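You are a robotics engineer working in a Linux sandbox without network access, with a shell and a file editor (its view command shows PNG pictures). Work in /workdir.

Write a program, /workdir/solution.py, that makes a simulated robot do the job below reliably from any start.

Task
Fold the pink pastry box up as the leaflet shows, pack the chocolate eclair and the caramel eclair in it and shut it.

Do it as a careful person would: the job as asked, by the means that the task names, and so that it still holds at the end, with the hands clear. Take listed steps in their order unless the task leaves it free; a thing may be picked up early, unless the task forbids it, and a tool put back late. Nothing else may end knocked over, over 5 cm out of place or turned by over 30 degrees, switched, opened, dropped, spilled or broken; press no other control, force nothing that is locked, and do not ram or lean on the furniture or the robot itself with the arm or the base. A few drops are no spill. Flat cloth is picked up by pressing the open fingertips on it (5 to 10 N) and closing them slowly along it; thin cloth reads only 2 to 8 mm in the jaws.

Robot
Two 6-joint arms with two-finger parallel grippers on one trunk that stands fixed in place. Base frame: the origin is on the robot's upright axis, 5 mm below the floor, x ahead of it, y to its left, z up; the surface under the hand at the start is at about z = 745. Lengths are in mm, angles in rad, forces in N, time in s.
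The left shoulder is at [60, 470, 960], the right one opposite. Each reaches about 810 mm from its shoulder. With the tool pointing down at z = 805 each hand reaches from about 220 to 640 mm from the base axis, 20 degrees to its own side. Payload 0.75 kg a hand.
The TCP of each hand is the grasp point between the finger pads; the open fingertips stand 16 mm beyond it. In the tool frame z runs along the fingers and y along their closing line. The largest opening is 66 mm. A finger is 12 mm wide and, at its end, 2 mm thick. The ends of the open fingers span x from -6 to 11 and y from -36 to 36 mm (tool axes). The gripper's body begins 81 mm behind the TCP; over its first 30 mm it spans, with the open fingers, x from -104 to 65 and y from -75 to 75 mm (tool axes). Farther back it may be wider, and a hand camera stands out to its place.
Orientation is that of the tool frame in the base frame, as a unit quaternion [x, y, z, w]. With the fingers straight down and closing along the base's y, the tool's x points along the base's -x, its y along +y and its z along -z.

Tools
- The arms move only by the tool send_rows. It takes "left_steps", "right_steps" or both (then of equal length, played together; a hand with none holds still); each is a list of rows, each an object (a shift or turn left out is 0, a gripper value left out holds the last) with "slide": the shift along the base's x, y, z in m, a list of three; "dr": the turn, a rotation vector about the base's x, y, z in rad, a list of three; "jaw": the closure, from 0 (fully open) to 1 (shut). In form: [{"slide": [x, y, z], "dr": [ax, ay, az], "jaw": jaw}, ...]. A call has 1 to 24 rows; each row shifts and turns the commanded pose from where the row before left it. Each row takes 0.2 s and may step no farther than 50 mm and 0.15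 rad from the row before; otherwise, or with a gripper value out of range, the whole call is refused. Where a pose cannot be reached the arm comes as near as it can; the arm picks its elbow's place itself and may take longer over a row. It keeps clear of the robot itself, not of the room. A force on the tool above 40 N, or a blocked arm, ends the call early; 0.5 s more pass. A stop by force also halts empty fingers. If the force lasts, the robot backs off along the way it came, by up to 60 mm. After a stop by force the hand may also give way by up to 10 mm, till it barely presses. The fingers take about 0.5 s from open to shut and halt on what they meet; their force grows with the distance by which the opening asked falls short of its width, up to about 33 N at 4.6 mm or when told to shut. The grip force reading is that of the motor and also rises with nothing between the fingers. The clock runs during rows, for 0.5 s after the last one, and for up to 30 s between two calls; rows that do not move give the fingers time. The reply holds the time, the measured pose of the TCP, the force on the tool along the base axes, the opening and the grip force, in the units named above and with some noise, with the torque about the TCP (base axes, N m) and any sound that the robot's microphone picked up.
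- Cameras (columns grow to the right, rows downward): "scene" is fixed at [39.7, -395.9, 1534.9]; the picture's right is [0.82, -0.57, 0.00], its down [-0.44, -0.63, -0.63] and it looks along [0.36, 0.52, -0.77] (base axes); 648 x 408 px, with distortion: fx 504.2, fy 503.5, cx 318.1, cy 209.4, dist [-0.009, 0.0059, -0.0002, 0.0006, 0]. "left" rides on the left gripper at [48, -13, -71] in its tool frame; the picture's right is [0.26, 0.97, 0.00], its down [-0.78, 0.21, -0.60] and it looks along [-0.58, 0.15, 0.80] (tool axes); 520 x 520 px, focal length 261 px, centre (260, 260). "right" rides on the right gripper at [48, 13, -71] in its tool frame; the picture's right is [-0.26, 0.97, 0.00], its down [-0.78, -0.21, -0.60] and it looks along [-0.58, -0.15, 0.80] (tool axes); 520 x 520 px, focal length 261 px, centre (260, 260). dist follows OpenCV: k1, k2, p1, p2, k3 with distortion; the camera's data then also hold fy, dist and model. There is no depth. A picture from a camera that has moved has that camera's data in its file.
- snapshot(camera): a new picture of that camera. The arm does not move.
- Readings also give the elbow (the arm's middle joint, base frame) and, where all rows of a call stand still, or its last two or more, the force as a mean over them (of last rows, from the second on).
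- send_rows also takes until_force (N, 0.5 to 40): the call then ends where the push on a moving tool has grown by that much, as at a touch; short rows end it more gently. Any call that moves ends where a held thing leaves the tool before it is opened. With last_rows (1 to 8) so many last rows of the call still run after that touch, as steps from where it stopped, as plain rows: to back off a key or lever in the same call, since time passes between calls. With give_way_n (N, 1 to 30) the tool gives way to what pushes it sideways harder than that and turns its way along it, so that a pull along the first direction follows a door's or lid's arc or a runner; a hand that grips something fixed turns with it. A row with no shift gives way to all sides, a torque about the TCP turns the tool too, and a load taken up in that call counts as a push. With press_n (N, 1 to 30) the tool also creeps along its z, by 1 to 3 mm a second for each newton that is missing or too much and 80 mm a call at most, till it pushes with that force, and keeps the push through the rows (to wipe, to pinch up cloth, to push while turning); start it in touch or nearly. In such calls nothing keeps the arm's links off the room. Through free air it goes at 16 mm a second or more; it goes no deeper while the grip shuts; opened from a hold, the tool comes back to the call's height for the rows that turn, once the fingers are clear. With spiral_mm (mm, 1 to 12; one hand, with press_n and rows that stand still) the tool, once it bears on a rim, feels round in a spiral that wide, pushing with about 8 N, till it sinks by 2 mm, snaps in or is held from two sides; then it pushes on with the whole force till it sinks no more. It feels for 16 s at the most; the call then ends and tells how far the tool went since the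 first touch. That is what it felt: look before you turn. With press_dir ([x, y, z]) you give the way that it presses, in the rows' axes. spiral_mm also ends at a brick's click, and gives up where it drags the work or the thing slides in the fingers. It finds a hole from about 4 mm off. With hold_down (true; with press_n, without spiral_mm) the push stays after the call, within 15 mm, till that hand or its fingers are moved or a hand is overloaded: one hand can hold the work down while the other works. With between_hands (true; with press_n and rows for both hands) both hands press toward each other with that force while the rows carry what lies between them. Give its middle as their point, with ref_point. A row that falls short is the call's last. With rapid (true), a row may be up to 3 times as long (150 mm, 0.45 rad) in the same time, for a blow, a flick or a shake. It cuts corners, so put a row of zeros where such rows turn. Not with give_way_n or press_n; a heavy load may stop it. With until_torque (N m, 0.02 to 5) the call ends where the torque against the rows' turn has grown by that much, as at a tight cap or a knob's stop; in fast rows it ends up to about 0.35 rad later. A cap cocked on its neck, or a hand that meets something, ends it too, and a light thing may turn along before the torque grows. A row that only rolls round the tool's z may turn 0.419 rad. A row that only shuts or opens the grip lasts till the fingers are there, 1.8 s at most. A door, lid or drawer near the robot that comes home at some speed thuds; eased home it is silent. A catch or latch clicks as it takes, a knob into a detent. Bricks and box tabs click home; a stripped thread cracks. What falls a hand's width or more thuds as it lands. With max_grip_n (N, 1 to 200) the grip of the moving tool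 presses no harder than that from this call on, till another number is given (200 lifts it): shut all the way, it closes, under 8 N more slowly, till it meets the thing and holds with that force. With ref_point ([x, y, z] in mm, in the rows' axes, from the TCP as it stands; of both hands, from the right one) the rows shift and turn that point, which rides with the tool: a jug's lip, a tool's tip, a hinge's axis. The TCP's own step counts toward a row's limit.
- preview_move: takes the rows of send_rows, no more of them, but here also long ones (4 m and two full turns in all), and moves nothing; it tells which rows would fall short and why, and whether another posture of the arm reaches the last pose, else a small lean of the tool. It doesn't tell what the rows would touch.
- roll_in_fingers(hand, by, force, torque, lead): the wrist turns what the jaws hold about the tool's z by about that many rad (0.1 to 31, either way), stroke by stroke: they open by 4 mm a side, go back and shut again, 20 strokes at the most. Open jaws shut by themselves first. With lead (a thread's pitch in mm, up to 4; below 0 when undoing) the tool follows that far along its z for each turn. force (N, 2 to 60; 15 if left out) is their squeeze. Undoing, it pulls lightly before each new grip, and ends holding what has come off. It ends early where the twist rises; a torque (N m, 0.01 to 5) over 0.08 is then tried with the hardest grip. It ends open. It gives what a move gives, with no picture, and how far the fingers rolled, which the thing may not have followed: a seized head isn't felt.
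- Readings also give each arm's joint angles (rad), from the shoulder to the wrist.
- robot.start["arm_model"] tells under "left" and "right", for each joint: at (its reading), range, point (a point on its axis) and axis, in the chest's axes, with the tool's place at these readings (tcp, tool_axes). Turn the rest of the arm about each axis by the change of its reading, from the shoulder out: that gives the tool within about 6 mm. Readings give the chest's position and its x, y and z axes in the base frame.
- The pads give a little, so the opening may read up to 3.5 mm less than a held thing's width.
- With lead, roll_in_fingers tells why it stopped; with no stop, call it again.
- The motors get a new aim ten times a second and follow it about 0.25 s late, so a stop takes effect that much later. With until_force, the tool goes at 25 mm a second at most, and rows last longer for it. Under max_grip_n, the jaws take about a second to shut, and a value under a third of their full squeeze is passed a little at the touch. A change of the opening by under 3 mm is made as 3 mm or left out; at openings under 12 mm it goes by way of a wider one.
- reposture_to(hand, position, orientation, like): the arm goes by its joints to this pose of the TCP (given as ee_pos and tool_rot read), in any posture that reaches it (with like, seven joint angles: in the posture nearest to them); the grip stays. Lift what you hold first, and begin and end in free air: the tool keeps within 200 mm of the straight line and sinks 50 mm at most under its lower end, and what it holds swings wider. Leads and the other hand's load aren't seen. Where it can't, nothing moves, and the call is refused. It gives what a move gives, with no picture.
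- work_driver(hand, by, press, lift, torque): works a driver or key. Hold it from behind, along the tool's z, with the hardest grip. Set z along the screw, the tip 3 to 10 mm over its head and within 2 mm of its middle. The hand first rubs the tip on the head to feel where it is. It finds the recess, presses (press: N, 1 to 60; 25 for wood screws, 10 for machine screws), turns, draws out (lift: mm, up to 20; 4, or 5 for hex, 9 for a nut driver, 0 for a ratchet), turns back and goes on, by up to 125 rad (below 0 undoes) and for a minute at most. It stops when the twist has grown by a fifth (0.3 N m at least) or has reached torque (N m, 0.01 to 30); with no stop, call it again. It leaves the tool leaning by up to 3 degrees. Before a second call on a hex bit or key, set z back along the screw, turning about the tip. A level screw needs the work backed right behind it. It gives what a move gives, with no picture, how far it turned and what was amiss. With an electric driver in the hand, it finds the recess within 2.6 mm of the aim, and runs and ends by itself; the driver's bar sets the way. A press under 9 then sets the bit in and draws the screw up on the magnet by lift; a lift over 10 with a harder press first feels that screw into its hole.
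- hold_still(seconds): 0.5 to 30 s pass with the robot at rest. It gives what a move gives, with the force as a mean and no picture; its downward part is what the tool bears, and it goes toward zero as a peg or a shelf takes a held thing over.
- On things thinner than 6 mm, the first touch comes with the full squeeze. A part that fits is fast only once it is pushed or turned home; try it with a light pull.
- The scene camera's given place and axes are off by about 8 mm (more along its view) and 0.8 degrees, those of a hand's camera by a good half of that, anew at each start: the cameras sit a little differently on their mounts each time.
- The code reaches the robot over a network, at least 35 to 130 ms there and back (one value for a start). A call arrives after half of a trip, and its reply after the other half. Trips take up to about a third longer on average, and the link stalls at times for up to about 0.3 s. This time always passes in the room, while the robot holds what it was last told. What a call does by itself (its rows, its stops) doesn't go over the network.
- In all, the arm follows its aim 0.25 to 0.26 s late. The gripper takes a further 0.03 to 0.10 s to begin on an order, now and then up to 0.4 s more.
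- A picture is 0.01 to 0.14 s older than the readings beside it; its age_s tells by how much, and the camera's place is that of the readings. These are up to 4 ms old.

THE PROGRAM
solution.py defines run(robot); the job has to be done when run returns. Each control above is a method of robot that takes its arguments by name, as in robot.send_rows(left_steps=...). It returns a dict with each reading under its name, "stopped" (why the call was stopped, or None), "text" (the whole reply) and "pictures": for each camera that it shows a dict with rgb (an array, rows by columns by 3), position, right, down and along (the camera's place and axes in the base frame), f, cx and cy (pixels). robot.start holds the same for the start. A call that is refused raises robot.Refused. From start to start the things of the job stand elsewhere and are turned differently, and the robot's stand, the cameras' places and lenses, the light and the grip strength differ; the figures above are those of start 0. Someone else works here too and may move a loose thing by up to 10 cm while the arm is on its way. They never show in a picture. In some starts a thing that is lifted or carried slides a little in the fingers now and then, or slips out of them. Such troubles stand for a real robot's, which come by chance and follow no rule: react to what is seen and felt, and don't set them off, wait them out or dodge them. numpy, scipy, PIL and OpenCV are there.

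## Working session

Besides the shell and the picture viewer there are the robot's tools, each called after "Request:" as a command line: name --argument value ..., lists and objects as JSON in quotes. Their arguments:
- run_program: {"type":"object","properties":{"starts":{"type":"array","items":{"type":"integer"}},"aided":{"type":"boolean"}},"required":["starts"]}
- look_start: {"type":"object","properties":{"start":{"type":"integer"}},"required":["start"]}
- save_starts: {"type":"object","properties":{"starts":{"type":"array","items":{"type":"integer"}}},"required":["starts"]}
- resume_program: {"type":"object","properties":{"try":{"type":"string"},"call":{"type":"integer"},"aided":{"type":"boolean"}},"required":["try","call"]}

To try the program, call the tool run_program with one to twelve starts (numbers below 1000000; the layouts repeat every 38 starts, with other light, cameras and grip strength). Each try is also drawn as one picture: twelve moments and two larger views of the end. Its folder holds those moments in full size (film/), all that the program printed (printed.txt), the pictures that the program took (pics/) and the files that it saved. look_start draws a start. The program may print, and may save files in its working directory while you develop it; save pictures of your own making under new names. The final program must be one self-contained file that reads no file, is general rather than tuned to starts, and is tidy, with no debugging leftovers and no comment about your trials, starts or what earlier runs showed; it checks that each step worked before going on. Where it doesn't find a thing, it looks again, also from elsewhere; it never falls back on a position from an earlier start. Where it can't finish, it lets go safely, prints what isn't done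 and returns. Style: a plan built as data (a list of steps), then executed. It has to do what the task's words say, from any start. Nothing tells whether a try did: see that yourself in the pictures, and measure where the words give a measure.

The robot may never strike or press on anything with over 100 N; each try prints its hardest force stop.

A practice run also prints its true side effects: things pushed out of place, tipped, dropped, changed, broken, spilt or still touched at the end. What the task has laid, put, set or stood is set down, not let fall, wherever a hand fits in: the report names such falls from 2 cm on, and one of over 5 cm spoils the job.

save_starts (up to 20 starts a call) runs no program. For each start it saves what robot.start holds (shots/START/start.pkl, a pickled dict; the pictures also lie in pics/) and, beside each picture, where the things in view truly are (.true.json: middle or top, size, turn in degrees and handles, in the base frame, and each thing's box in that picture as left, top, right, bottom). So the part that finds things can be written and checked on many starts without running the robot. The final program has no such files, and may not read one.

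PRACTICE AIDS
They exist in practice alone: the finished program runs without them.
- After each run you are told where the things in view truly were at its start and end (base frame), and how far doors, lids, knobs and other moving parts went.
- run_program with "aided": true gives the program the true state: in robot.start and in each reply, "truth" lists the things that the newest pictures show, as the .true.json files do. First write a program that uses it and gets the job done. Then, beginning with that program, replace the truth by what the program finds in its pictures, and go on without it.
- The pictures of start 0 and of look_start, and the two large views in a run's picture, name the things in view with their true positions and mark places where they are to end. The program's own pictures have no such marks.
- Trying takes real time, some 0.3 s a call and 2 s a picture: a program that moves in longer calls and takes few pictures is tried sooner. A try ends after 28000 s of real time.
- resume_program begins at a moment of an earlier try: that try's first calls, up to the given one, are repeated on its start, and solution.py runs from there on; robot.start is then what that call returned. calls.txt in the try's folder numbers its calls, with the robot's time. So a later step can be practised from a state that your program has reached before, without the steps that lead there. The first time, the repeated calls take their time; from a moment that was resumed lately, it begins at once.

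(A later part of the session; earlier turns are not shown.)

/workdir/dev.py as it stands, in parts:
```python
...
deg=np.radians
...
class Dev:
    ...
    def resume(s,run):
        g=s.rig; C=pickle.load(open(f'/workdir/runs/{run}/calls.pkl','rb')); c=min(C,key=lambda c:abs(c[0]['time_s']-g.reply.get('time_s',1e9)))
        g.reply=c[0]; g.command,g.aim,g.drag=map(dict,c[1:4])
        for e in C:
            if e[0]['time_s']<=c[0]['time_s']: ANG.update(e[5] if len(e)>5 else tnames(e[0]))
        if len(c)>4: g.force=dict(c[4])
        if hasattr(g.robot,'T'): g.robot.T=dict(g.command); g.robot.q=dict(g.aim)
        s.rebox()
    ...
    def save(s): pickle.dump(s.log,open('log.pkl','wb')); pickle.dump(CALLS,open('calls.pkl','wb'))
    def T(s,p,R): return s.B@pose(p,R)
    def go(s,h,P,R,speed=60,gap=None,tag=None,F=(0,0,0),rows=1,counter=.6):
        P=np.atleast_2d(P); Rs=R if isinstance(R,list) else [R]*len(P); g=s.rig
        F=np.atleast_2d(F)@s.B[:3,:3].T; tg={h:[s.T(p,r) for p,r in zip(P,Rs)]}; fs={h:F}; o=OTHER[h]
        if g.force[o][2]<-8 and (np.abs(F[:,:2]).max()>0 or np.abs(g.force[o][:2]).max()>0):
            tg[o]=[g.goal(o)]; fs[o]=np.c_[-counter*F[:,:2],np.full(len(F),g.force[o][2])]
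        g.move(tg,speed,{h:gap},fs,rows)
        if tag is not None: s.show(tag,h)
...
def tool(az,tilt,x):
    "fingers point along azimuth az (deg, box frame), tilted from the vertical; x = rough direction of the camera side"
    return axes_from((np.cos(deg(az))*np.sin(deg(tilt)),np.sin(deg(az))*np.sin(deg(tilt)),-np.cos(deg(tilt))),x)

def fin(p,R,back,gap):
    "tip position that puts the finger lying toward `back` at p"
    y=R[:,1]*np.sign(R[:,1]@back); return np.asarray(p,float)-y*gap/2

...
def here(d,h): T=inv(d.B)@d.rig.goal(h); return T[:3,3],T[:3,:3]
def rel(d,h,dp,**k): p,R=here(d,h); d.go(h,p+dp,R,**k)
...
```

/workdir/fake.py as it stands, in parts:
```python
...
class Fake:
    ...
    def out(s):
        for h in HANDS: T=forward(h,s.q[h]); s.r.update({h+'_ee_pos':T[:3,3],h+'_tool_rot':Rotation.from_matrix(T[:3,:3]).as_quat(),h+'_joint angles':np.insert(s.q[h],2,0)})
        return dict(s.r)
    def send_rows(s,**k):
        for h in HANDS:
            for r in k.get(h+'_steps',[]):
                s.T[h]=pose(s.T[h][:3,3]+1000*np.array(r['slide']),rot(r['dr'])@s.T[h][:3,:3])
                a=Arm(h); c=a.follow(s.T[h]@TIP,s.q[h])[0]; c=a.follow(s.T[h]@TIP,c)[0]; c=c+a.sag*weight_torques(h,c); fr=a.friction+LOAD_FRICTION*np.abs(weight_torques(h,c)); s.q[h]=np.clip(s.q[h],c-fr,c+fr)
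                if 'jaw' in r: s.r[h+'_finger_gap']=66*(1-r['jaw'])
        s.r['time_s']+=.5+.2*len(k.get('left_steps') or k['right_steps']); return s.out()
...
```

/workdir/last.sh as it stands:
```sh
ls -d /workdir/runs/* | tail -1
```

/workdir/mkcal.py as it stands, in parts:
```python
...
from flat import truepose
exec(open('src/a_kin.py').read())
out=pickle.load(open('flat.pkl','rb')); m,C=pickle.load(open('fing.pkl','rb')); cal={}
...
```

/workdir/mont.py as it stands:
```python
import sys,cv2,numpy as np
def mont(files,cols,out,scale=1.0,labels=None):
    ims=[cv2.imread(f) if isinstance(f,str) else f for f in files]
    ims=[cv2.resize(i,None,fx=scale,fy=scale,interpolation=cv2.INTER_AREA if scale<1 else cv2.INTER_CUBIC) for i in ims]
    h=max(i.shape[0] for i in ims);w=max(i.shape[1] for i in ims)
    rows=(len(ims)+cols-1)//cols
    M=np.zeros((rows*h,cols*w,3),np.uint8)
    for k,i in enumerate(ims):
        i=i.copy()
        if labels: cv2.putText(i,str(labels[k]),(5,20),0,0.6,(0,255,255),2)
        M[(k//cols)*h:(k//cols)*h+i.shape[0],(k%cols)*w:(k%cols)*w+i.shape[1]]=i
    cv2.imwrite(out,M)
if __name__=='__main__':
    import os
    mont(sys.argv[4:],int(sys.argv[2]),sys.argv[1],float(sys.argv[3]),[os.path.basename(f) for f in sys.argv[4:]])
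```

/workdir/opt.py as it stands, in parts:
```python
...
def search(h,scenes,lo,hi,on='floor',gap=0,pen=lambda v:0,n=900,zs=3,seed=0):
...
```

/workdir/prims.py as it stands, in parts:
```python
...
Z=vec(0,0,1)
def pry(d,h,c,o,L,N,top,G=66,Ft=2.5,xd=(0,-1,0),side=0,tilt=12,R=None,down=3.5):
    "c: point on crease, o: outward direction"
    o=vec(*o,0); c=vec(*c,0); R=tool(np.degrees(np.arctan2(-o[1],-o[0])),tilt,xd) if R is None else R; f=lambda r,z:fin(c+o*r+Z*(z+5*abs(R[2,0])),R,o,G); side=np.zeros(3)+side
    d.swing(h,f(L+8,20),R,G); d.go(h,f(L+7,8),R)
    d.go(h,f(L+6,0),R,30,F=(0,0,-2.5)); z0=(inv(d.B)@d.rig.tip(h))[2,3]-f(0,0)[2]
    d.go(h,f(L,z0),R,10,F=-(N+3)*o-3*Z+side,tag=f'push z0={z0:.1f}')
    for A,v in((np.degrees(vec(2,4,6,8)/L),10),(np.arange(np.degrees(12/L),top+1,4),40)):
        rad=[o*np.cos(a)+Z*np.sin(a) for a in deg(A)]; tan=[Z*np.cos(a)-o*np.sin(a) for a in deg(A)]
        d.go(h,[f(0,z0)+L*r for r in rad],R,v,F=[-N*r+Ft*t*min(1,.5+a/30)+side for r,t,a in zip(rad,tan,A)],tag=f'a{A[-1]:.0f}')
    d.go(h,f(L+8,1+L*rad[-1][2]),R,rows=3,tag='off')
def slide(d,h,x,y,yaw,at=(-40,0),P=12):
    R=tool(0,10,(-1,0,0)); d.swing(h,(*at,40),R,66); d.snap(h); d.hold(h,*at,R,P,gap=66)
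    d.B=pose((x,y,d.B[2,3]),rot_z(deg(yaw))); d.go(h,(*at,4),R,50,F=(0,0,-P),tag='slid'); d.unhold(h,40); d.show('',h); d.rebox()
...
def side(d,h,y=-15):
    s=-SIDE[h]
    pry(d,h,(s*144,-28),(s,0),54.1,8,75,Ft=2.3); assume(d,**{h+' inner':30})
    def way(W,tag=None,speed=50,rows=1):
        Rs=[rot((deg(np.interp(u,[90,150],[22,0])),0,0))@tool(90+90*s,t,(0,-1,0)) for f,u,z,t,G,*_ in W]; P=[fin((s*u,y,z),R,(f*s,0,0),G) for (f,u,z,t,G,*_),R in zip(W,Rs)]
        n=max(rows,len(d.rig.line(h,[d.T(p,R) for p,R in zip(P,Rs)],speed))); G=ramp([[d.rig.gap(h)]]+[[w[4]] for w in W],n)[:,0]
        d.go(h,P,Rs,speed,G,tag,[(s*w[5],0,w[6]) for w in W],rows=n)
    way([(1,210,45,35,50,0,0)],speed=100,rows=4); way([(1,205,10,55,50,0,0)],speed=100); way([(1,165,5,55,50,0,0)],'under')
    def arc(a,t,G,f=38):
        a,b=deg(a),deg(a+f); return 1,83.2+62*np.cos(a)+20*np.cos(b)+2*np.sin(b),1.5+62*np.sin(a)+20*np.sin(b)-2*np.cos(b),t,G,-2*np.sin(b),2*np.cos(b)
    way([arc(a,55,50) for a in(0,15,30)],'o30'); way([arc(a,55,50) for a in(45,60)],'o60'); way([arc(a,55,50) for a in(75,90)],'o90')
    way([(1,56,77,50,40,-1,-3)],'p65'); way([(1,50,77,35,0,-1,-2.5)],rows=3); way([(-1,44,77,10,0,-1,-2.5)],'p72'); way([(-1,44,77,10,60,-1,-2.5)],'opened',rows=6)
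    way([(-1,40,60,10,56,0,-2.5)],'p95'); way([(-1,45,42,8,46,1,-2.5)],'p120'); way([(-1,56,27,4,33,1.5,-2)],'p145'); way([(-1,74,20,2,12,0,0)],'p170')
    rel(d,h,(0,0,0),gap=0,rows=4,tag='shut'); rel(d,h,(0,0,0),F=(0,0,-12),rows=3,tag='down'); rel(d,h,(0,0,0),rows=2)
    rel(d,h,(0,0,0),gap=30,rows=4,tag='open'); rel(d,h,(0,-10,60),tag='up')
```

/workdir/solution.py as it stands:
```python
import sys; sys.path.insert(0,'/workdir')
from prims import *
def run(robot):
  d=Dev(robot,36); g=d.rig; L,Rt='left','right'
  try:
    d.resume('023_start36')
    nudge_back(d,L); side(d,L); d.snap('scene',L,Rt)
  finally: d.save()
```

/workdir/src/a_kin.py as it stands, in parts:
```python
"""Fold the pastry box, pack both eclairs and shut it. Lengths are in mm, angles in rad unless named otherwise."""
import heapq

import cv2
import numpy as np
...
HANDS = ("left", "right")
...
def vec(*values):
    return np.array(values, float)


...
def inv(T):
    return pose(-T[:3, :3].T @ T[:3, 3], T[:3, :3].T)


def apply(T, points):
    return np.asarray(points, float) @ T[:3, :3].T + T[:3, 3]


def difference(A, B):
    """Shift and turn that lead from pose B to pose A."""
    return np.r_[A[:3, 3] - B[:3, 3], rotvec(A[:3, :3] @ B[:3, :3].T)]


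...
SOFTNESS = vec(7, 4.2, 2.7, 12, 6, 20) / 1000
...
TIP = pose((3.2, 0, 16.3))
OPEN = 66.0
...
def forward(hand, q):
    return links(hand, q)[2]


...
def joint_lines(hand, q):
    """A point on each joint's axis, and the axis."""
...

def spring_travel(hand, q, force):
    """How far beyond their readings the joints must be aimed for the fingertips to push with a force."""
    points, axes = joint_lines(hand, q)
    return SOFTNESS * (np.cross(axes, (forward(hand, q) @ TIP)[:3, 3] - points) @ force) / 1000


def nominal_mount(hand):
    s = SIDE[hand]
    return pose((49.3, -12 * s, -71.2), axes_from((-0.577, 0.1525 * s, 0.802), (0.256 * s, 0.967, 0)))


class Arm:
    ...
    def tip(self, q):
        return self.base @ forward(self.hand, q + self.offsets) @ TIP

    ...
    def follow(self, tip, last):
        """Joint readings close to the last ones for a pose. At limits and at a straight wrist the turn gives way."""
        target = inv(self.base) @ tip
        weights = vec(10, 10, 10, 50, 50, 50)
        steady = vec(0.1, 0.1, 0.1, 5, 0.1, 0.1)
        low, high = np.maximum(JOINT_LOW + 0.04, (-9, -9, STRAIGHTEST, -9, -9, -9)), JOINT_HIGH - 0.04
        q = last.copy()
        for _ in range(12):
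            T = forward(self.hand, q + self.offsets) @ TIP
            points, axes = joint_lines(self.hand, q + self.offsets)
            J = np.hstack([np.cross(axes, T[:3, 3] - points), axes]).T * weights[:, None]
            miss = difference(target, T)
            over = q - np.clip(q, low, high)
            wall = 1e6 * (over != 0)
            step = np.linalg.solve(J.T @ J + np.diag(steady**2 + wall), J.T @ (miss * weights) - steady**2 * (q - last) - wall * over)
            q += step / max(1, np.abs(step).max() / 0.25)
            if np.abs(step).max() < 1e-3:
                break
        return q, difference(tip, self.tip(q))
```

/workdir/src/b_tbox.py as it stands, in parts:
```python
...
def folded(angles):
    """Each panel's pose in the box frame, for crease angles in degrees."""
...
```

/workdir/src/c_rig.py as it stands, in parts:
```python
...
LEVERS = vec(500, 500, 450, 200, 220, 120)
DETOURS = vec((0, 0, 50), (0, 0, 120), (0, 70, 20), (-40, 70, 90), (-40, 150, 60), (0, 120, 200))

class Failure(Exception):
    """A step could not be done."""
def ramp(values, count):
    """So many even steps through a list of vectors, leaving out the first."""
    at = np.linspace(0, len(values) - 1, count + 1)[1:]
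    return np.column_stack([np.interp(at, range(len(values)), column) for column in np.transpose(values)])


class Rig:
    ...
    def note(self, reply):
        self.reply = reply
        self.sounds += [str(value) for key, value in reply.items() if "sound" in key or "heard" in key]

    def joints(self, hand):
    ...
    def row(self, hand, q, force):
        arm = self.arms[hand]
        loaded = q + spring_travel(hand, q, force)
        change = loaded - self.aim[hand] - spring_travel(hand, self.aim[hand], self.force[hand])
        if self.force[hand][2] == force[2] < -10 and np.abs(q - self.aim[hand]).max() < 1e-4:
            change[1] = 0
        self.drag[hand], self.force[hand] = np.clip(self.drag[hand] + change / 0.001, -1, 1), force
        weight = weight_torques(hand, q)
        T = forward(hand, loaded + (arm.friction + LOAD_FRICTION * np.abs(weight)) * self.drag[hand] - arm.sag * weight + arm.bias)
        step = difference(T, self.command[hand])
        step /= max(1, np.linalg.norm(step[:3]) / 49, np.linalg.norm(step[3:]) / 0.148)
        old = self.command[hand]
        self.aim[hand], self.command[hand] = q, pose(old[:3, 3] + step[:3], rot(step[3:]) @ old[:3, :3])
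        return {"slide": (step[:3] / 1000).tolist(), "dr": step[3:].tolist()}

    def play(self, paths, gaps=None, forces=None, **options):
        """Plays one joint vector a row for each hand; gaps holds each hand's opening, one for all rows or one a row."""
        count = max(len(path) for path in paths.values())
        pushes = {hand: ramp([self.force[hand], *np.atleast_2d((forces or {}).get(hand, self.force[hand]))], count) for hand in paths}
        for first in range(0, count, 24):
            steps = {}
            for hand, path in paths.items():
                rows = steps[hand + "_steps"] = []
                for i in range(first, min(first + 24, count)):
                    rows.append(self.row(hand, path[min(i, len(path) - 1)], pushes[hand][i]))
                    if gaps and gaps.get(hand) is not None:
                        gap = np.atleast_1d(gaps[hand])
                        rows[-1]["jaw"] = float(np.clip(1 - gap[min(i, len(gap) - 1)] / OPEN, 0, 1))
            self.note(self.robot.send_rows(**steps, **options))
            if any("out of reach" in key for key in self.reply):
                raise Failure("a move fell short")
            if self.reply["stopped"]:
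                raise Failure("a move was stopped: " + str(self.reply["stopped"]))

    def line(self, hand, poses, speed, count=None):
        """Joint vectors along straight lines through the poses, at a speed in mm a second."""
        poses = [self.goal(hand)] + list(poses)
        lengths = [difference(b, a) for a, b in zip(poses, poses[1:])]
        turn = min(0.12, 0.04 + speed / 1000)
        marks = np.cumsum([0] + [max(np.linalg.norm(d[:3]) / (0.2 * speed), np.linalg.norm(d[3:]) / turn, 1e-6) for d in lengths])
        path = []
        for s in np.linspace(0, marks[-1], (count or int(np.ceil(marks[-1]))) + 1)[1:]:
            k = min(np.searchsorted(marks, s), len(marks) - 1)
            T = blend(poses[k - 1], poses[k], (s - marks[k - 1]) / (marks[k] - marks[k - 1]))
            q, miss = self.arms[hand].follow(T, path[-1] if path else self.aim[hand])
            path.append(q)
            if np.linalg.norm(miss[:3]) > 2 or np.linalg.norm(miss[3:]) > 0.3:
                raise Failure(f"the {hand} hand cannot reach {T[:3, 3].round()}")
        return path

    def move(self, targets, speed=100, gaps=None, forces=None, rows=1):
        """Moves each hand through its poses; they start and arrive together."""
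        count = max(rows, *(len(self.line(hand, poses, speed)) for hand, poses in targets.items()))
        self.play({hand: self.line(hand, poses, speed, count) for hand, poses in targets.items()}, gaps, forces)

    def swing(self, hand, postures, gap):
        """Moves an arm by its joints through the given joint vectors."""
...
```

```bash
cd /workdir && D=$(./last.sh); cat $D/out.txt; tail -4 $D/calls.txt | cut -c1-50; python3 mont.py v/a.png 3 0.7 $(ls $D/pics/*.png | tail -3)
```

```text
nudged t=200 l[-106.6 32.5 117.2] e[-1.8 2.3 1 ] F[0 7 -4] g0 box[0 0 2] -95/0 B=93 F=89 lbe=82 lfe=88 lid=2 lw=29 rbe=76 rfe=86
out t=203 l[-143.4 66.9 139.4] e[0.4 0.3 -0.3] F[2 6 -2] g0 B=79 lw=21
push z0=0.9 t=209 l[-165 -29.4 9.5] e[0.8 -1.4 1.7] F[-11 -3 1] g66
a8 t=210 l[-164.8 -28.8 16.5] e[0.4 -0.8 0.8] F[-7 -0 -4] g66 lt=2
a73 t=212 l[-129 -28.6 59.4] e[-1.2 -0.6 0.1] F[-8 -5 10] g66 li=66 lt=6
off t=214 l[-172.9 -27.6 60.1] e[0.9 0.4 0.6] F[3 6 -2] g66 li=30 lt=2
under t=218 l[-151.5 -15.8 25.6] e[-0.9 -0.8 0.1] F[-1 -4 3] g50
o30 t=220 l[-131.8 -14.9 71.3] e[0.1 0.6 0.6] F[-1 5 -5] g50 li=37 lo=28 lt=5
o60 t=221 l[-100.2 -20.5 96.4] e[-1.1 -0.7 1.2] F[-1 5 -4] g50 li=42 lo=55
o90 t=223 l[-59.6 -23.4 99.6] e[-1.4 -0.8 0.1] F[-4 -2 3] g50 lbe=88 li=45 lo=85 lt=7
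p65 t=224 l[-46.2 -21.5 89.1] e[-3 -0.8 -2.1] F[-4 -4 4] g40 lbe=90 lfe=90 li=60 lo=90 lt=14
p72 t=227 l[-44.8 -15.5 76.6] e[-0.8 -0.5 -0.4] F[-5 -3 2] g0 li=63
opened t=229 l[-71.7 -14.2 73.6] e[1.9 -1.1 1.4] F[5 5 -1] g60 lbe=87 li=72 lo=83
p95 t=230 l[-68.6 -12.4 55.4] e[-1 0.8 -0.1] F[-5 -4 3] g56 li=92
p120 t=231 l[-69.2 -12.8 41 ] e[-1.4 1 2 ] F[-3 -3 5] g46 lbe=90 li=113 lo=85 lt=11
p145 t=232 l[-72 -13.1 28.2] e[0.4 1.5 2.3] F[-2 -4 5] g33 li=132 lo=90 lt=14
  REPLY stopped in row 1 (left hand) : the held thing left the tool; the commanded pose is now the measured one
130 229.9 s send_rows
131 230.9 s send_rows
132 231.9 s send_rows
133 234.1 s send_rowsls: cannot access '/workdir/runs/028_start36/pics/*.png': No such file or directory
Traceback (most recent call last):
  File "/workdir/mont.py", line 15, in <module>
    mont(sys.argv[4:],int(sys.argv[2]),sys.argv[1],float(sys.argv[3]),[os.path.basename(f) for f in sys.argv[4:]])
    ~~~~^^^^^^^^^^^^^^^^^^^^^^^^^^^^^^^^^^^^^^^^^^^^^^^^^^^^^^^^^^^^^^^^^^^^^^^^^^^^^^^^^^^^^^^^^^^^^^^^^^^^^^^^^^
  File "/workdir/mont.py", line 5, in mont
    h=max(i.shape[0] for i in ims);w=max(i.shape[1] for i in ims)
ValueError: max() iterable argument is empty
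```

```bash
cd /workdir && python3 - <<'E'
import pickle
C=pickle.load(open('runs/028_start36/calls.pkl','rb'))
for c in C[-3:]:
    r=c[0]; print({k:r[k] for k in ('left_ft_force','right_ft_force','right_ee_pos','left_finger_gap','left_grip_force','right_grip_force')})
print([ (k,v) for k,v in C[-1][0].items() if not k.startswith(('left_','right_','truth','chest'))])
E
```

```text
{'left_ft_force': [-3.0, 3.0, 4.7], 'right_ft_force': [0.6, 1.0, 13.9], 'right_ee_pos': [309.8, 4.9, 772.8], 'left_finger_gap': 46.4, 'left_grip_force': 0.6, 'right_grip_force': 33.2}
{'left_ft_force': [-3.7, 2.7, 5.1], 'right_ft_force': [0.1, 0.5, 12.6], 'right_ee_pos': [309.8, 4.9, 772.8], 'left_finger_gap': 33.2, 'left_grip_force': 1.0, 'right_grip_force': 33.1}
{'left_ft_force': [-1.3, 1.6, 1.1], 'right_ft_force': [-0.9, -0.6, 1.3], 'right_ee_pos': [309.8, 5.1, 772.7], 'left_finger_gap': 11.1, 'left_grip_force': 7.4, 'right_grip_force': 33.4}
[('stopped', 'stopped in row 1 (left hand): the held thing left the tool; the commanded pose is now the measured one'), ('time_s', 234.1), ("left joints allow a turn about the tool's z of", [4.363, -1.571]), ('stopped in row 1 (left hand)', 'the held thing left the tool; the commanded pose is now the measured one')]
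```

```bash
cd /workdir && python3 - <<'E'
s=open('src/c_rig.py').read()
a=s.index("    def play("); b=s.index("    def line(")
s=s[:a]+'''    def play(self, paths, gaps=None, forces=None, **options):
        """Plays one joint vector a row for each hand; gaps holds each hand's opening, one for all rows or one a row."""
        count = max(len(path) for path in paths.values())
        paths = {hand: paths.get(hand, [self.aim[hand]]) for hand in HANDS}
        pushes = {hand: ramp([self.force[hand], *np.atleast_2d((forces or {}).get(hand, self.force[hand]))], count) for hand in HANDS}
        first = 0
        while first < count:
            steps = {}
            for hand, path in paths.items():
                rows = steps[hand + "_steps"] = []
                for i in range(first, min(first + 24, count)):
                    rows.append(self.row(hand, path[min(i, len(path) - 1)], pushes[hand][i]))
                    if gaps and gaps.get(hand) is not None:
                        gap = np.atleast_1d(gaps[hand])
                        rows[-1]["jaw"] = float(np.clip(1 - gap[min(i, len(gap) - 1)] / OPEN, 0, 1))
            self.note(self.robot.send_rows(**steps, **options))
            first += self.rows_done()

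    def rows_done(self):
        """How many rows of the last call count as played. Card that slips out of the jaws doesn't end a move."""
        why = self.reply["stopped"]
        if why:
            self.command = {hand: forward(hand, self.joints(hand)) for hand in HANDS}
            row = re.search(r"row (\\d+)", why)
            if "left the tool" in why and row:
                return max(1, int(row.group(1)))
            self.aim = {hand: self.joints(hand) for hand in HANDS}
            raise Failure(why)
        if any("out of reach" in key for key in self.reply):
            raise Failure("a move fell short")
        return 24

'''+s[b:]
open('src/c_rig.py','w').write(s)
s=open('src/a_kin.py').read().replace("import heapq\n","import heapq\nimport re\n"); open('src/a_kin.py','w').write(s)
s=open('prims.py').read()
s=s.replace("rel(d,h,(0,-10,60),tag='up')","""rel(d,h,(0,-15,60),tag='up')
    R=here(d,h)[1]; d.go(h,(s*80,-5,75),R,gap=0,rows=4); d.go(h,(s*80,-5,62),R,30); d.go(h,(s*80,-5,60),R,F=(0,0,-8),rows=2,tag='ridge8'); d.go(h,(s*80,-5,60),R,F=(0,0,-20),rows=3,tag='ridge20'); rel(d,h,(0,0,0),rows=2); rel(d,h,(0,-10,30),tag='up')""")
open('prims.py','w').write(s)
E
sed -i "s/side(d,L); d.snap/side(d,L); letgo(d,Rt); g.wait(20); d.show('alone'); d.snap/" solution.py; python3 fake.py 36 188.8 | tail -3
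```

```text
last: alone t=250 l[-80 -15 90.2] e[-0 -0 0.2] F[0 1 0] g0 r[28.2 -51.2 76.9] e[0.2 0.3 -0.1] F[-0 0 0] g2
```

Request:
resume_program --try "023_start36" --call 106 --aided true

```text
start 36: the program ran to its end; ended at 256 s after 45 calls; force stops 0; side effects: none; picture: runs/029_start36/film.png
truly, at the start (base frame, mm): pink pastry box middle [356.0, 6.0, 735.0], turned -98.0 degrees; chocolate eclair middle [464.0, -342.0, 750.0], turned 168.0 degrees; pink pastry box inside top [360.0, 6.0, 736.0], turned -98.0 degrees; caramel eclair middle [477.0, -267.0, 750.0], turned 172.0 degrees; pink pastry box front wall middle [278.0, 16.0, 735.0], turned to 0.0 degrees (shut 90.0, open 0.0); pink pastry box back wall middle [435.0, -4.0, 735.0], turned to -0.0 degrees (shut 90.0, open 0.0); pink pastry box left outer wall middle [371.0, 116.0, 735.0], turned to -0.0 degrees (shut 90.0, open 0.0); pink pastry box left front ear middle [293.0, 118.0, 735.0], turned to -0.0 degrees (shut 90.0, open 0.0); pink pastry box left back ear middle [447.0, 97.0, 735.0], turned to 0.0 degrees (shut 90.0, open 0.0); pink pastry box right outer wall middle [341.0, -104.0, 735.0], turned to -0.0 degrees (shut 90.0, open 0.0); pink pastry box left wall top middle [375.0, 147.0, 735.0], turned to -0.0 degrees (shut 90.0, open 0.0); pink pastry box right front ear middle [266.0, -85.0, 735.0], turned to -0.0 degrees (shut 90.0, open 0.0); pink pastry box right back ear middle [420.0, -106.0, 735.0], turned to 0.0 degrees (shut 90.0, open 0.0); pink pastry box right wall top middle [337.0, -135.0, 735.0], turned to -0.0 degrees (shut 90.0, open 0.0); pink pastry box left inner wall middle [379.0, 176.0, 735.0], turned to -0.0 degrees (shut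 90.0, open 0.0); pink pastry box lid middle [511.0, -15.0, 735.0], turned to -0.0 degrees (shut 90.0, open 0.0)
truly, at the end (base frame, mm): pink pastry box middle [390.0, 42.0, 735.0], turned -91.0 degrees; chocolate eclair middle [464.0, -342.0, 750.0], turned 168.0 degrees; pink pastry box inside top [394.0, 42.0, 736.0], turned -91.0 degrees; caramel eclair middle [477.0, -267.0, 750.0], turned 172.0 degrees; pink pastry box right front ear middle [339.0, -40.0, 769.0], turned to 83.8 degrees (shut 90.0, open 0.0); pink pastry box left front ear middle [341.0, 123.0, 769.0], turned to 87.6 degrees (shut 90.0, open 0.0); pink pastry box front wall middle [322.0, 42.0, 756.0], turned to 51.6 degrees (shut 90.0, open 0.0); pink pastry box left back ear middle [427.0, 125.0, 765.0], turned to 81.4 degrees (shut 90.0, open 0.0); pink pastry box left lid wing middle [460.0, 132.0, 839.0], turned to 20.8 degrees (shut 90.0, open 0.0); pink pastry box left outer wall middle [391.0, 153.0, 735.0], turned to 0.0 degrees (shut 90.0, open 0.0); pink pastry box left wall top middle [392.0, 184.0, 735.0], turned to 0.1 degrees (shut 90.0, open 0.0); pink pastry box right back ear middle [426.0, -44.0, 765.0], turned to 76.0 degrees (shut 90.0, open 0.0); pink pastry box right outer wall middle [389.0, -69.0, 735.0], turned to 0.4 degrees (shut 90.0, open 0.0); pink pastry box lid middle [466.0, 41.0, 837.0], turned to 0.9 degrees (shut 90.0, open 0.0); pink pastry box left inner wall middle [392.0, 214.0, 735.0], turned to 0.1 degrees (shut 90.0, open 0.0); pink pastry box back wall middle [448.0, 41.0, 762.0], turned to 76.2 degrees (shut 90.0, open 0.0)
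truly, parts that move: pink pastry box front wall turns from 90 (shut) to 0 (open) degrees: 0 at the start, 0 to 89.2 on the way, 51.6 at the end; pink pastry box back wall turns from 90 (shut) to 0 (open) degrees: -0 at the start, -0 to 92.7 on the way, 76.2 at the end; pink pastry box left outer wall turns from 90 (shut) to 0 (open) degrees: -0 at the start, -0 to 1.4 on the way, 0 at the end; pink pastry box left front ear turns from 90 (shut) to 0 (open) degrees: -0 at the start, -0 to 91.1 on the way, 87.6 at the end; pink pastry box left back ear turns from 90 (shut) to 0 (open) degrees: 0 at the start, 0 to 81.5 on the way, 81.4 at the end; pink pastry box right outer wall turns from 90 (shut) to 0 (open) degrees: -0 at the start, -0 to 0.6 on the way, 0.4 at the end; pink pastry box left wall top turns from 90 (shut) to 0 (open) degrees: -0 at the start, -0 to 2.7 on the way, 0.1 at the end; pink pastry box right front ear turns from 90 (shut) to 0 (open) degrees: -0 at the start, -0 to 86 on the way, 83.8 at the end
```

```bash
cd /workdir && D=$(./last.sh); tail -n +16 $D/out.txt; tail -4 $D/calls.txt | cut -c1-50; python3 mont.py v/a.png 3 0.7 $(ls $D/pics/*.png | tail -3)
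```

```text
p145 t=232 l[-76.4 -13.3 24 ] e[-3.9 1.2 -1.9] F[-4 -4 2] g33
p170 t=233 l[-79.9 -13.4 20.5] e[0.1 1.5 0.7] F[-5 -2 2] g12
shut t=235 l[-79.2 -13.9 20.7] e[0.8 1 0.9] F[-2 -2 1] g2 lfe=90
down t=236 l[-79.2 -13.9 20.6] e[0.8 1 0.8] F[6 7 15] g2
open t=239 l[-78 -13.9 22.2] e[2 1 2.4] F[-0 0 -2] g30 lfe=88
up t=240 l[-80.9 -29.5 80 ] e[-0.9 0.4 0.2] F[4 5 -2] g30
ridge8 t=244 l[-85.1 -8.3 51.6] e[-5.1 -3.3 -8.4] F[1 1 3] g0
ridge20 t=245 l[-92.8 -14.8 38 ] e[-12.8 -9.8 -22 ] F[-0 -0 2] g0
up t=247 l[-80.7 -15.1 90.8] e[-0.7 -0.1 0.8] F[4 4 -3] g0
let go t=251 r[29 -53.2 74.4] e[1 -1.7 -2.6] F[-4 2 -4] g24 box[-4 18 2] -91/0 B=76 F=52 rfe=84
alone t=256 l[-80.6 -15.5 91 ] e[-0.6 -0.5 1 ] F[4 5 -3] g0 r[29.2 -53.4 74.2] e[1.2 -1.9 -2.8] F[-4 2 -5] g24
148 255.7 s send_rows
149 255.8 s snapshot
150 255.9 s snapshot
151 256.0 s snapshot
```

```bash
cd /workdir && sed -n 3,6p runs/029*/out.txt; python3 - <<'E'
s=open('src/c_rig.py').read()
a=s.index("        loaded = q +"); b=s.index("        self.drag[hand], self.force[hand] =")
s=s[:a]+'''        J = jacobian(hand, q) * WEIGHTS[:, None]
        loaded = q + SOFTNESS * (force @ J[:3]) / 1000
        change = q - self.aim[hand] + np.linalg.solve(J.T @ J + 25 * np.eye(6), GIVE * (force - self.force[hand]) @ J[:3])
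        if self.force[hand][2] == force[2] < -5 and np.abs(q - self.aim[hand]).max() < 1e-4:
            change[1] = 0
'''+s[b:]
s=s.replace("DETOURS =","WEIGHTS = vec(1, 1, 1, 100, 100, 100)\nGIVE = 0.3\nDETOURS =",1)
open('src/c_rig.py','w').write(s)
s=open('src/a_kin.py').read()
a=s.index("def spring_travel"); b=s.index("def nominal_mount")
s=s[:a]+'''def jacobian(hand, q):
    """Shift and turn of the fingertips for each joint's turn."""
    points, axes = joint_lines(hand, q)
    return np.hstack([np.cross(axes, (forward(hand, q) @ TIP)[:3, 3] - points), axes]).T


'''+s[b:]
s=s.replace('''            T = forward(self.hand, q + self.offsets) @ TIP
            points, axes = joint_lines(self.hand, q + self.offsets)
            J = np.hstack([np.cross(axes, T[:3, 3] - points), axes]).T * weights[:, None]
            miss = difference(target, T)
''','''            J = jacobian(self.hand, q + self.offsets) * weights[:, None]
            miss = difference(target, forward(self.hand, q + self.offsets) @ TIP)
''')
open('src/a_kin.py','w').write(s)
E
cp solution.py exp_side.py; cat > solution.py <<'E'
import sys; sys.path.insert(0,'/workdir')
from prims import *
def run(robot):
  d=Dev(robot,36); g=d.rig; h,Rt='left','right'
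  try:
    d.resume('023_start36')
    G=66; o=vec(-1,0,0); L=54.1
    for k,(tilt,N,down) in enumerate([(12,10,3),(12,10,1.5),(12,8,1.5),(25,10,2)]*3):
      c=vec(-144,(-28,-22,-34)[k//4],0); R=tool(0,tilt,(0,-1,0)); f=lambda r,z:fin(c+o*r+Z*z,R,o,G); out=[]
      def rec():
        p=(inv(d.B)@g.tip(h))[:3,3]-f(L,0); F=d.B[:3,:3].T@g.reply[h+'_ft_force']
        out.append(f"({p[0]:.1f} {p[2]:.1f} F{F[0]:.0f},{F[2]:.0f} w{apply(folded(ANG)['left inner'],(-198,0,0))[2]:.1f})")
      d.swing(h,f(L+8,15),R,G); d.go(h,f(L+7,6),R)
      d.go(h,f(L+6,0),R,30,F=(0,0,-2.5)); rec(); z0=(inv(d.B)@d.rig.tip(h))[2,3]-f(0,0)[2]
      d.go(h,f(L,z0),R,10,F=-N*o-down*Z); rec()
      d.go(h,[f(L,z0+z) for z in(2,4,6)],R,10,F=[-7*o+.5*Z]*3); rec()
      d.go(h,f(L+8,8),R,rows=2)
      print(tilt,N,down,*out)
  finally: d.save()
E
python3 fake.py 36 188.8 | tail -3
```

```text
push z0=0.9 t=209 l[-165.1 -29.1 9.4] e[0.8 -1.1 1.6] F[-11 -2 1] g66
a8 t=210 l[-164.7 -28 17.1] e[0.6 0 1.3] F[-7 0 -4] g66 li=3 lt=3
a73 t=213 l[-126.3 -32.4 55.9] e[1.5 -4.4 -3.5] F[-4 -4 1] g66 li=0 lt=0
off t=214 l[-174.1 -27.8 59.9] e[-0.3 0.2 0.4] F[3 5 -2] g66

last: 25 10 2 (-6.7 -1.8 F0,0 w0.2) (8.9 -0.5 F0,0 w0.2) (6.8 6.6 F0,0 w0.2)
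```

Request:
resume_program --try "023_start36" --call 106 --aided true

```text
start 36: the program ran to its end; ended at 275 s after 73 calls; force stops 0; side effects: pastry box front is still touched; pastry box right front ear is still touched; picture: runs/030_start36/film.png
truly, at the start (base frame, mm): pink pastry box middle [356.0, 6.0, 735.0], turned -98.0 degrees; chocolate eclair middle [464.0, -342.0, 750.0], turned 168.0 degrees; pink pastry box inside top [360.0, 6.0, 736.0], turned -98.0 degrees; caramel eclair middle [477.0, -267.0, 750.0], turned 172.0 degrees; pink pastry box front wall middle [278.0, 16.0, 735.0], turned to 0.0 degrees (shut 90.0, open 0.0); pink pastry box back wall middle [435.0, -4.0, 735.0], turned to -0.0 degrees (shut 90.0, open 0.0); pink pastry box left outer wall middle [371.0, 116.0, 735.0], turned to -0.0 degrees (shut 90.0, open 0.0); pink pastry box left front ear middle [293.0, 118.0, 735.0], turned to -0.0 degrees (shut 90.0, open 0.0); pink pastry box left back ear middle [447.0, 97.0, 735.0], turned to 0.0 degrees (shut 90.0, open 0.0); pink pastry box right outer wall middle [341.0, -104.0, 735.0], turned to -0.0 degrees (shut 90.0, open 0.0); pink pastry box left wall top middle [375.0, 147.0, 735.0], turned to -0.0 degrees (shut 90.0, open 0.0); pink pastry box right front ear middle [266.0, -85.0, 735.0], turned to -0.0 degrees (shut 90.0, open 0.0); pink pastry box right back ear middle [420.0, -106.0, 735.0], turned to 0.0 degrees (shut 90.0, open 0.0); pink pastry box right wall top middle [337.0, -135.0, 735.0], turned to -0.0 degrees (shut 90.0, open 0.0); pink pastry box left inner wall middle [379.0, 176.0, 735.0], turned to -0.0 degrees (shut 90.0, open 0.0); pink pastry box lid middle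 [511.0, -15.0, 735.0], turned to -0.0 degrees (shut 90.0, open 0.0)
truly, at the end (base frame, mm): pink pastry box middle [373.0, 39.0, 735.0], turned -95.0 degrees; chocolate eclair middle [464.0, -342.0, 750.0], turned 168.0 degrees; pink pastry box inside top [377.0, 38.0, 736.0], turned -95.0 degrees; caramel eclair middle [477.0, -267.0, 750.0], turned 172.0 degrees; pink pastry box front wall middle [321.0, 44.0, 762.0], turned to 89.0 degrees (shut 90.0, open 0.0); pink pastry box right front ear middle [336.0, -40.0, 761.0], turned to 85.4 degrees (shut 90.0, open 0.0); pink pastry box left inner wall middle [389.0, 210.0, 737.0], turned to 1.3 degrees (shut 90.0, open 0.0); pink pastry box left wall top middle [386.0, 180.0, 735.0], turned to 1.2 degrees (shut 90.0, open 0.0); pink pastry box left outer wall middle [384.0, 149.0, 735.0], turned to 0.4 degrees (shut 90.0, open 0.0); pink pastry box right outer wall middle [362.0, -72.0, 735.0], turned to 0.6 degrees (shut 90.0, open 0.0); pink pastry box left front ear middle [351.0, 122.0, 761.0], turned to 87.7 degrees (shut 90.0, open 0.0); pink pastry box right back ear middle [410.0, -50.0, 768.0], turned to 76.0 degrees (shut 90.0, open 0.0); pink pastry box right wall top middle [360.0, -102.0, 735.0], turned to 0.2 degrees (shut 90.0, open 0.0); pink pastry box back wall middle [438.0, 33.0, 759.0], turned to 60.2 degrees (shut 90.0, open 0.0); pink pastry box left back ear middle [426.0, 117.0, 768.0], turned to 81.4 degrees (shut 90.0, open 0.0); pink pastry box right inner wall middle [357.0, -132.0, 736.0], turned to -0.0 degrees (shut 90.0, open 0.0)
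truly, parts that move: pink pastry box front wall turns from 90 (shut) to 0 (open) degrees: 0 at the start, 0 to 89.1 on the way, 89 at the end; pink pastry box back wall turns from 90 (shut) to 0 (open) degrees: -0 at the start, -0 to 60.2 on the way, 60.2 at the end; pink pastry box left outer wall turns from 90 (shut) to 0 (open) degrees: -0 at the start, -0 to 4.3 on the way, 0.4 at the end; pink pastry box left front ear turns from 90 (shut) to 0 (open) degrees: -0 at the start, -0 to 87.7 on the way, 87.7 at the end; pink pastry box left back ear turns from 90 (shut) to 0 (open) degrees: 0 at the start, 0 to 81.5 on the way, 81.4 at the end; pink pastry box right outer wall turns from 90 (shut) to 0 (open) degrees: -0 at the start, -0 to 0.6 on the way, 0.6 at the end; pink pastry box left wall top turns from 90 (shut) to 0 (open) degrees: -0 at the start, -0 to 2.9 on the way, 1.2 at the end; pink pastry box right front ear turns from 90 (shut) to 0 (open) degrees: -0 at the start, -0 to 86 on the way, 85.4 at the end
```

```bash
cd /workdir && D=$(./last.sh); cat $D/out.txt
```

```text
12 10 3 (-5.7 1.2 F-3,6 w0.2) (0.9 0.9 F-10,3 w0.0) (0.8 7.6 F-2,-4 w6.3)
12 10 1.5 (-6.5 0.9 F-4,8 w3.1) (1.4 1.4 F-10,2 w2.9) (1.3 7.7 F-1,-4 w9.2)
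12 8 1.5 (-5.8 1.1 F-2,6 w3.7) (1.3 0.8 F-8,4 w3.5) (2.1 7.8 F-4,-4 w10.1)
25 10 2 (-6.9 1.4 F-4,10 w3.3) (2.0 1.3 F-11,6 w3.3) (2.3 7.9 F-2,-5 w10.0)
12 10 3 (-5.8 1.0 F-2,4 w3.7) (1.9 1.1 F-9,3 w3.7) (2.1 8.1 F-2,-4 w10.6)
12 10 1.5 (-7.4 0.8 F-5,10 w3.7) (1.8 1.1 F-11,2 w3.5) (2.0 7.9 F-3,-4 w10.4)
12 8 1.5 (-7.4 0.7 F-4,9 w3.7) (1.7 1.1 F-8,3 w3.3) (2.0 8.3 F-5,-5 w10.1)
25 10 2 (-7.2 1.4 F-4,8 w3.6) (2.2 1.3 F-7,3 w3.4) (2.4 9.0 F-2,-5 w10.6)
12 10 3 (-7.0 1.2 F-4,7 w3.5) (1.7 1.0 F-8,2 w3.3) (1.9 8.5 F-1,-5 w10.5)
12 10 1.5 (-7.8 0.8 F-4,8 w3.5) (1.8 1.4 F-10,2 w3.5) (1.7 7.8 F-2,-4 w9.8)
12 8 1.5 (-8.0 0.8 F-5,8 w3.5) (1.6 1.4 F-7,2 w3.1) (2.2 8.5 F-2,-4 w10.2)
25 10 2 (-8.1 1.4 F-4,10 w3.3) (1.8 1.6 F-8,3 w2.7) (2.5 10.4 F1,-5 w12.2)
```

```bash
cd /workdir && python3 - <<'E'
s=open('prims.py').read()
a=s.index("def pry("); b=s.index("def slide")
s=s[:a]+'''def pry(d,h,c,o,L,N,top,G=66,Ft=2.5,xd=(0,-1,0),side=0,tilt=12,again=False):
    "c: point on crease, o: outward direction"
    o=vec(*o,0); c=vec(*c,0); R=tool(np.degrees(np.arctan2(-o[1],-o[0])),tilt,xd); f=lambda r,z:fin(c+o*r+Z*z,R,o,G); side=np.zeros(3)+side
    if not again: d.swing(h,f(L+8,20),R,G)
    d.go(h,f(L+7,7),R)
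    d.go(h,f(L+5,0),R,30,F=(0,0,-2)); z0=(inv(d.B)@d.rig.tip(h))[2,3]-f(0,0)[2]
    d.go(h,f(L,z0),R,10,F=-N*o-2*Z+side,tag=f'push z0={z0:.1f}')
    for A,v in((np.degrees(vec(2,4,6,8)/L),10),(np.arange(np.degrees(12/L),top+1,4),40)):
        if not len(A): break
        rad=[o*np.cos(a)+Z*np.sin(a) for a in deg(A)]; tan=[Z*np.cos(a)-o*np.sin(a) for a in deg(A)]
        d.go(h,[f(0,z0)+L*r for r in rad],R,v,F=[-N*r+Ft*t*min(1,.3+a/20)+side for r,t,a in zip(rad,tan,A)],tag=f'a{A[-1]:.0f}')
    d.go(h,f(L+8,1+L*rad[-1][2]*.6),R,30,rows=3,tag='off')
'''+s[b:]
s=s.replace("pry(d,h,(s*144,-28),(s,0),54.1,8,75,Ft=2.3);","pry(d,h,(s*144,-28),(s,0),54.1,8,0,Ft=2.3); pry(d,h,(s*144,-28),(s,0),53,7,60,Ft=2.3,tilt=25,again=True);")
open('prims.py','w').write(s)
E
cp exp_side.py solution.py; python3 fake.py 36 188.8 | tail -3
```

```text
last: alone t=255 l[-80 -15 90.2] e[-0 -0 0.2] F[0 1 0] g0 r[28.2 -51.2 76.9] e[0.2 0.3 -0.1] F[-0 0 0] g2
```

Request:
resume_program --try "023_start36" --call 106 --aided true

```text
start 36: the program ran to its end; ended at 262 s after 50 calls; force stops 0; side effects: none; picture: runs/031_start36/film.png
truly, at the start (base frame, mm): pink pastry box middle [356.0, 6.0, 735.0], turned -98.0 degrees; chocolate eclair middle [464.0, -342.0, 750.0], turned 168.0 degrees; pink pastry box inside top [360.0, 6.0, 736.0], turned -98.0 degrees; caramel eclair middle [477.0, -267.0, 750.0], turned 172.0 degrees; pink pastry box front wall middle [278.0, 16.0, 735.0], turned to 0.0 degrees (shut 90.0, open 0.0); pink pastry box back wall middle [435.0, -4.0, 735.0], turned to -0.0 degrees (shut 90.0, open 0.0); pink pastry box left outer wall middle [371.0, 116.0, 735.0], turned to -0.0 degrees (shut 90.0, open 0.0); pink pastry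 box left front ear middle [293.0, 118.0, 735.0], turned to -0.0 degrees (shut 90.0, open 0.0); pink pastry box left back ear middle [447.0, 97.0, 735.0], turned to 0.0 degrees (shut 90.0, open 0.0); pink pastry box right outer wall middle [341.0, -104.0, 735.0], turned to -0.0 degrees (shut 90.0, open 0.0); pink pastry box left wall top middle [375.0, 147.0, 735.0], turned to -0.0 degrees (shut 90.0, open 0.0); pink pastry box right front ear middle [266.0, -85.0, 735.0], turned to -0.0 degrees (shut 90.0, open 0.0); pink pastry box right back ear middle [420.0, -106.0, 735.0], turned to 0.0 degrees (shut 90.0, open 0.0); pink pastry box right wall top middle [337.0, -135.0, 735.0], turned to -0.0 degrees (shut 90.0, open 0.0); pink pastry box left inner wall middle [379.0, 176.0, 735.0], turned to -0.0 degrees (shut 90.0, open 0.0); pink pastry box lid middle [511.0, -15.0, 735.0], turned to -0.0 degrees (shut 90.0, open 0.0)
truly, at the end (base frame, mm): pink pastry box middle [394.0, 41.0, 735.0], turned -91.0 degrees; chocolate eclair middle [464.0, -342.0, 750.0], turned 168.0 degrees; pink pastry box inside top [398.0, 41.0, 736.0], turned -91.0 degrees; caramel eclair middle [477.0, -267.0, 750.0], turned 172.0 degrees; pink pastry box left inner wall middle [395.0, 138.0, 795.0], turned to 65.2 degrees (shut 90.0, open 0.0); pink pastry box left front ear middle [345.0, 123.0, 769.0], turned to 87.6 degrees (shut 90.0, open 0.0); pink pastry box right front ear middle [343.0, -40.0, 769.0], turned to 84.3 degrees (shut 90.0, open 0.0); pink pastry box front wall middle [326.0, 42.0, 756.0], turned to 51.5 degrees (shut 90.0, open 0.0); pink pastry box left wall top middle [396.0, 162.0, 779.0], turned to 37.6 degrees (shut 90.0, open 0.0); pink pastry box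 left outer wall middle [395.0, 143.0, 755.0], turned to 48.1 degrees (shut 90.0, open 0.0); pink pastry box left lid wing middle [464.0, 131.0, 839.0], turned to 20.8 degrees (shut 90.0, open 0.0); pink pastry box left back ear middle [431.0, 125.0, 765.0], turned to 79.0 degrees (shut 90.0, open 0.0); pink pastry box lid middle [469.0, 40.0, 837.0], turned to 0.8 degrees (shut 90.0, open 0.0); pink pastry box right back ear middle [429.0, -44.0, 765.0], turned to 76.0 degrees (shut 90.0, open 0.0); pink pastry box right outer wall middle [393.0, -70.0, 735.0], turned to 0.7 degrees (shut 90.0, open 0.0); pink pastry box back wall middle [452.0, 41.0, 762.0], turned to 76.4 degrees (shut 90.0, open 0.0)
truly, parts that move: pink pastry box front wall turns from 90 (shut) to 0 (open) degrees: 0 at the start, 0 to 89 on the way, 51.5 at the end; pink pastry box back wall turns from 90 (shut) to 0 (open) degrees: -0 at the start, -0 to 92.7 on the way, 76.4 at the end; pink pastry box left outer wall turns from 90 (shut) to 0 (open) degrees: -0 at the start, -0 to 90.6 on the way, 48.1 at the end; pink pastry box left front ear turns from 90 (shut) to 0 (open) degrees: -0 at the start, -0 to 92.2 on the way, 87.6 at the end; pink pastry box left back ear turns from 90 (shut) to 0 (open) degrees: 0 at the start, 0 to 93.2 on the way, 79 at the end; pink pastry box right outer wall turns from 90 (shut) to 0 (open) degrees: -0 at the start, -0 to 0.7 on the way, 0.7 at the end; pink pastry box left wall top turns from 90 (shut) to 0 (open) degrees: -0 at the start, -0 to 73.6 on the way, 37.6 at the end; pink pastry box right front ear turns from 90 (shut) to 0 (open) degrees: -0 at the start, -0 to 86 on the way, 84.3 at the end
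```

```bash
cd /workdir && D=$(./last.sh); tail -n +3 $D/out.txt; tail -4 $D/calls.txt | cut -c1-50; python3 mont.py v/a.png 3 0.7 $(ls $D/pics/*.png | tail -3)
```

```text
push z0=1.0 t=209 l[-165.3 -29.2 7.6] e[0.6 -1.2 -0.3] F[-9 -5 3] g66
a8 t=210 l[-164.8 -28.8 17.5] e[0.4 -0.8 1.7] F[-8 -0 -4] g66 li=2 lo=2 lt=3
off t=211 l[-174.2 -27.2 14.7] e[-0.3 0.8 2.1] F[3 4 -2] g66
push z0=1.3 t=214 l[-168 -28.1 15.4] e[-0.9 -0.1 0.2] F[-10 -5 11] g66
a9 t=216 l[-165.5 -28.4 25.1] e[1 -0.4 1.9] F[-8 -0 -3] g66
a61 t=218 l[-139.6 -31.2 59.1] e[0.2 -3.2 -2.5] F[-3 -1 -3] g66 li=11 lo=21 lt=12
off t=220 l[-175.8 -28.1 42.5] e[-0.7 -0.1 -0.2] F[-0 1 2] g66 li=1 lo=5 lt=1
under t=224 l[-152.1 -15.1 25.1] e[-1.4 -0.1 -0.4] F[-2 -4 3] g50 lo=10
o30 t=226 l[-131.7 -15.7 71.2] e[0.2 -0.2 0.4] F[-0 5 -5] g50 li=4 lo=36 lt=5
o60 t=227 l[-99.8 -20.7 95.2] e[-0.8 -1 0 ] F[0 7 -5] g50 lo=66
o90 t=229 l[-62.1 -21.9 97.8] e[-3.9 0.8 -1.7] F[-7 -3 4] g50 lbe=90 lfe=90 li=9 lo=90 lt=14
p65 t=230 l[-47.9 -19.5 88.3] e[-4.7 1.2 -2.9] F[-8 -4 4] g40 li=15 lt=48
p72 t=233 l[-44.8 -15.2 76 ] e[-0.8 -0.2 -1 ] F[-5 -3 2] g0 lbe=93 li=12 lt=58
opened t=235 l[-72.7 -13.6 73.2] e[0.9 -0.5 1 ] F[5 3 -0] g60 lbe=89 lo=88 lt=61
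p95 t=236 l[-68.9 -12.2 55 ] e[-1.3 1 -0.5] F[-5 -4 4] g56 li=27 lt=70
p120 t=237 l[-69.6 -13.1 39.7] e[-1.8 0.7 0.7] F[-5 -2 4] g46 li=51 lt=74
p145 t=238 l[-73.2 -13.3 27.1] e[-0.7 1.3 1.2] F[-3 -2 4] g33 li=81 lt=70
  REPLY stopped in row 1 (left hand) : the held thing left the tool; the commanded pose is now the measured one
p170 t=240 l[-78.1 -13.1 25.1] e[1.9 1.9 5.3] F[-2 -2 6] g11 li=110 lt=66
shut t=241 l[-78.9 -12.8 25.4] e[1.1 2.1 5.6] F[-6 -3 0] g8 li=116 lt=64
down t=242 l[-78.6 -12.2 25.2] e[1.4 2.7 5.4] F[-5 -4 17] g8
open t=245 l[-74.7 -12.5 29.4] e[5.3 2.4 9.6] F[-0 -0 -3] g30 li=97 lt=58
up t=247 l[-76.6 -27 87.3] e[3.4 2.9 7.5] F[3 3 -3] g30 lbe=82 lfe=88 li=66 lo=52 lt=38
ridge8 t=250 l[-78.5 -3.3 63.2] e[1.5 1.7 3.2] F[1 1 7] g0 li=76 lo=49 lt=43
ridge20 t=252 l[-78.6 -3.1 62.7] e[1.4 1.9 2.7] F[1 -0 18] g0
up t=254 l[-77.4 -12.1 96.2] e[2.6 2.9 6.2] F[3 3 -3] g0 lbe=79 li=66 lt=38
let go t=257 r[24.2 -50.1 87 ] e[-3.8 1.4 10 ] F[-4 3 -5] g24 box[-3 22 2] -91/0 B=76 F=52
alone t=262 l[-77.4 -12.3 96.7] e[2.6 2.7 6.7] F[2 3 -3] g0 r[24.4 -50.2 87.1] e[-3.6 1.3 10.1] F[-5 3 -3] g24
153 262.0 s send_rows
154 262.1 s snapshot
155 262.2 s snapshot
156 262.2 s snapshot
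```

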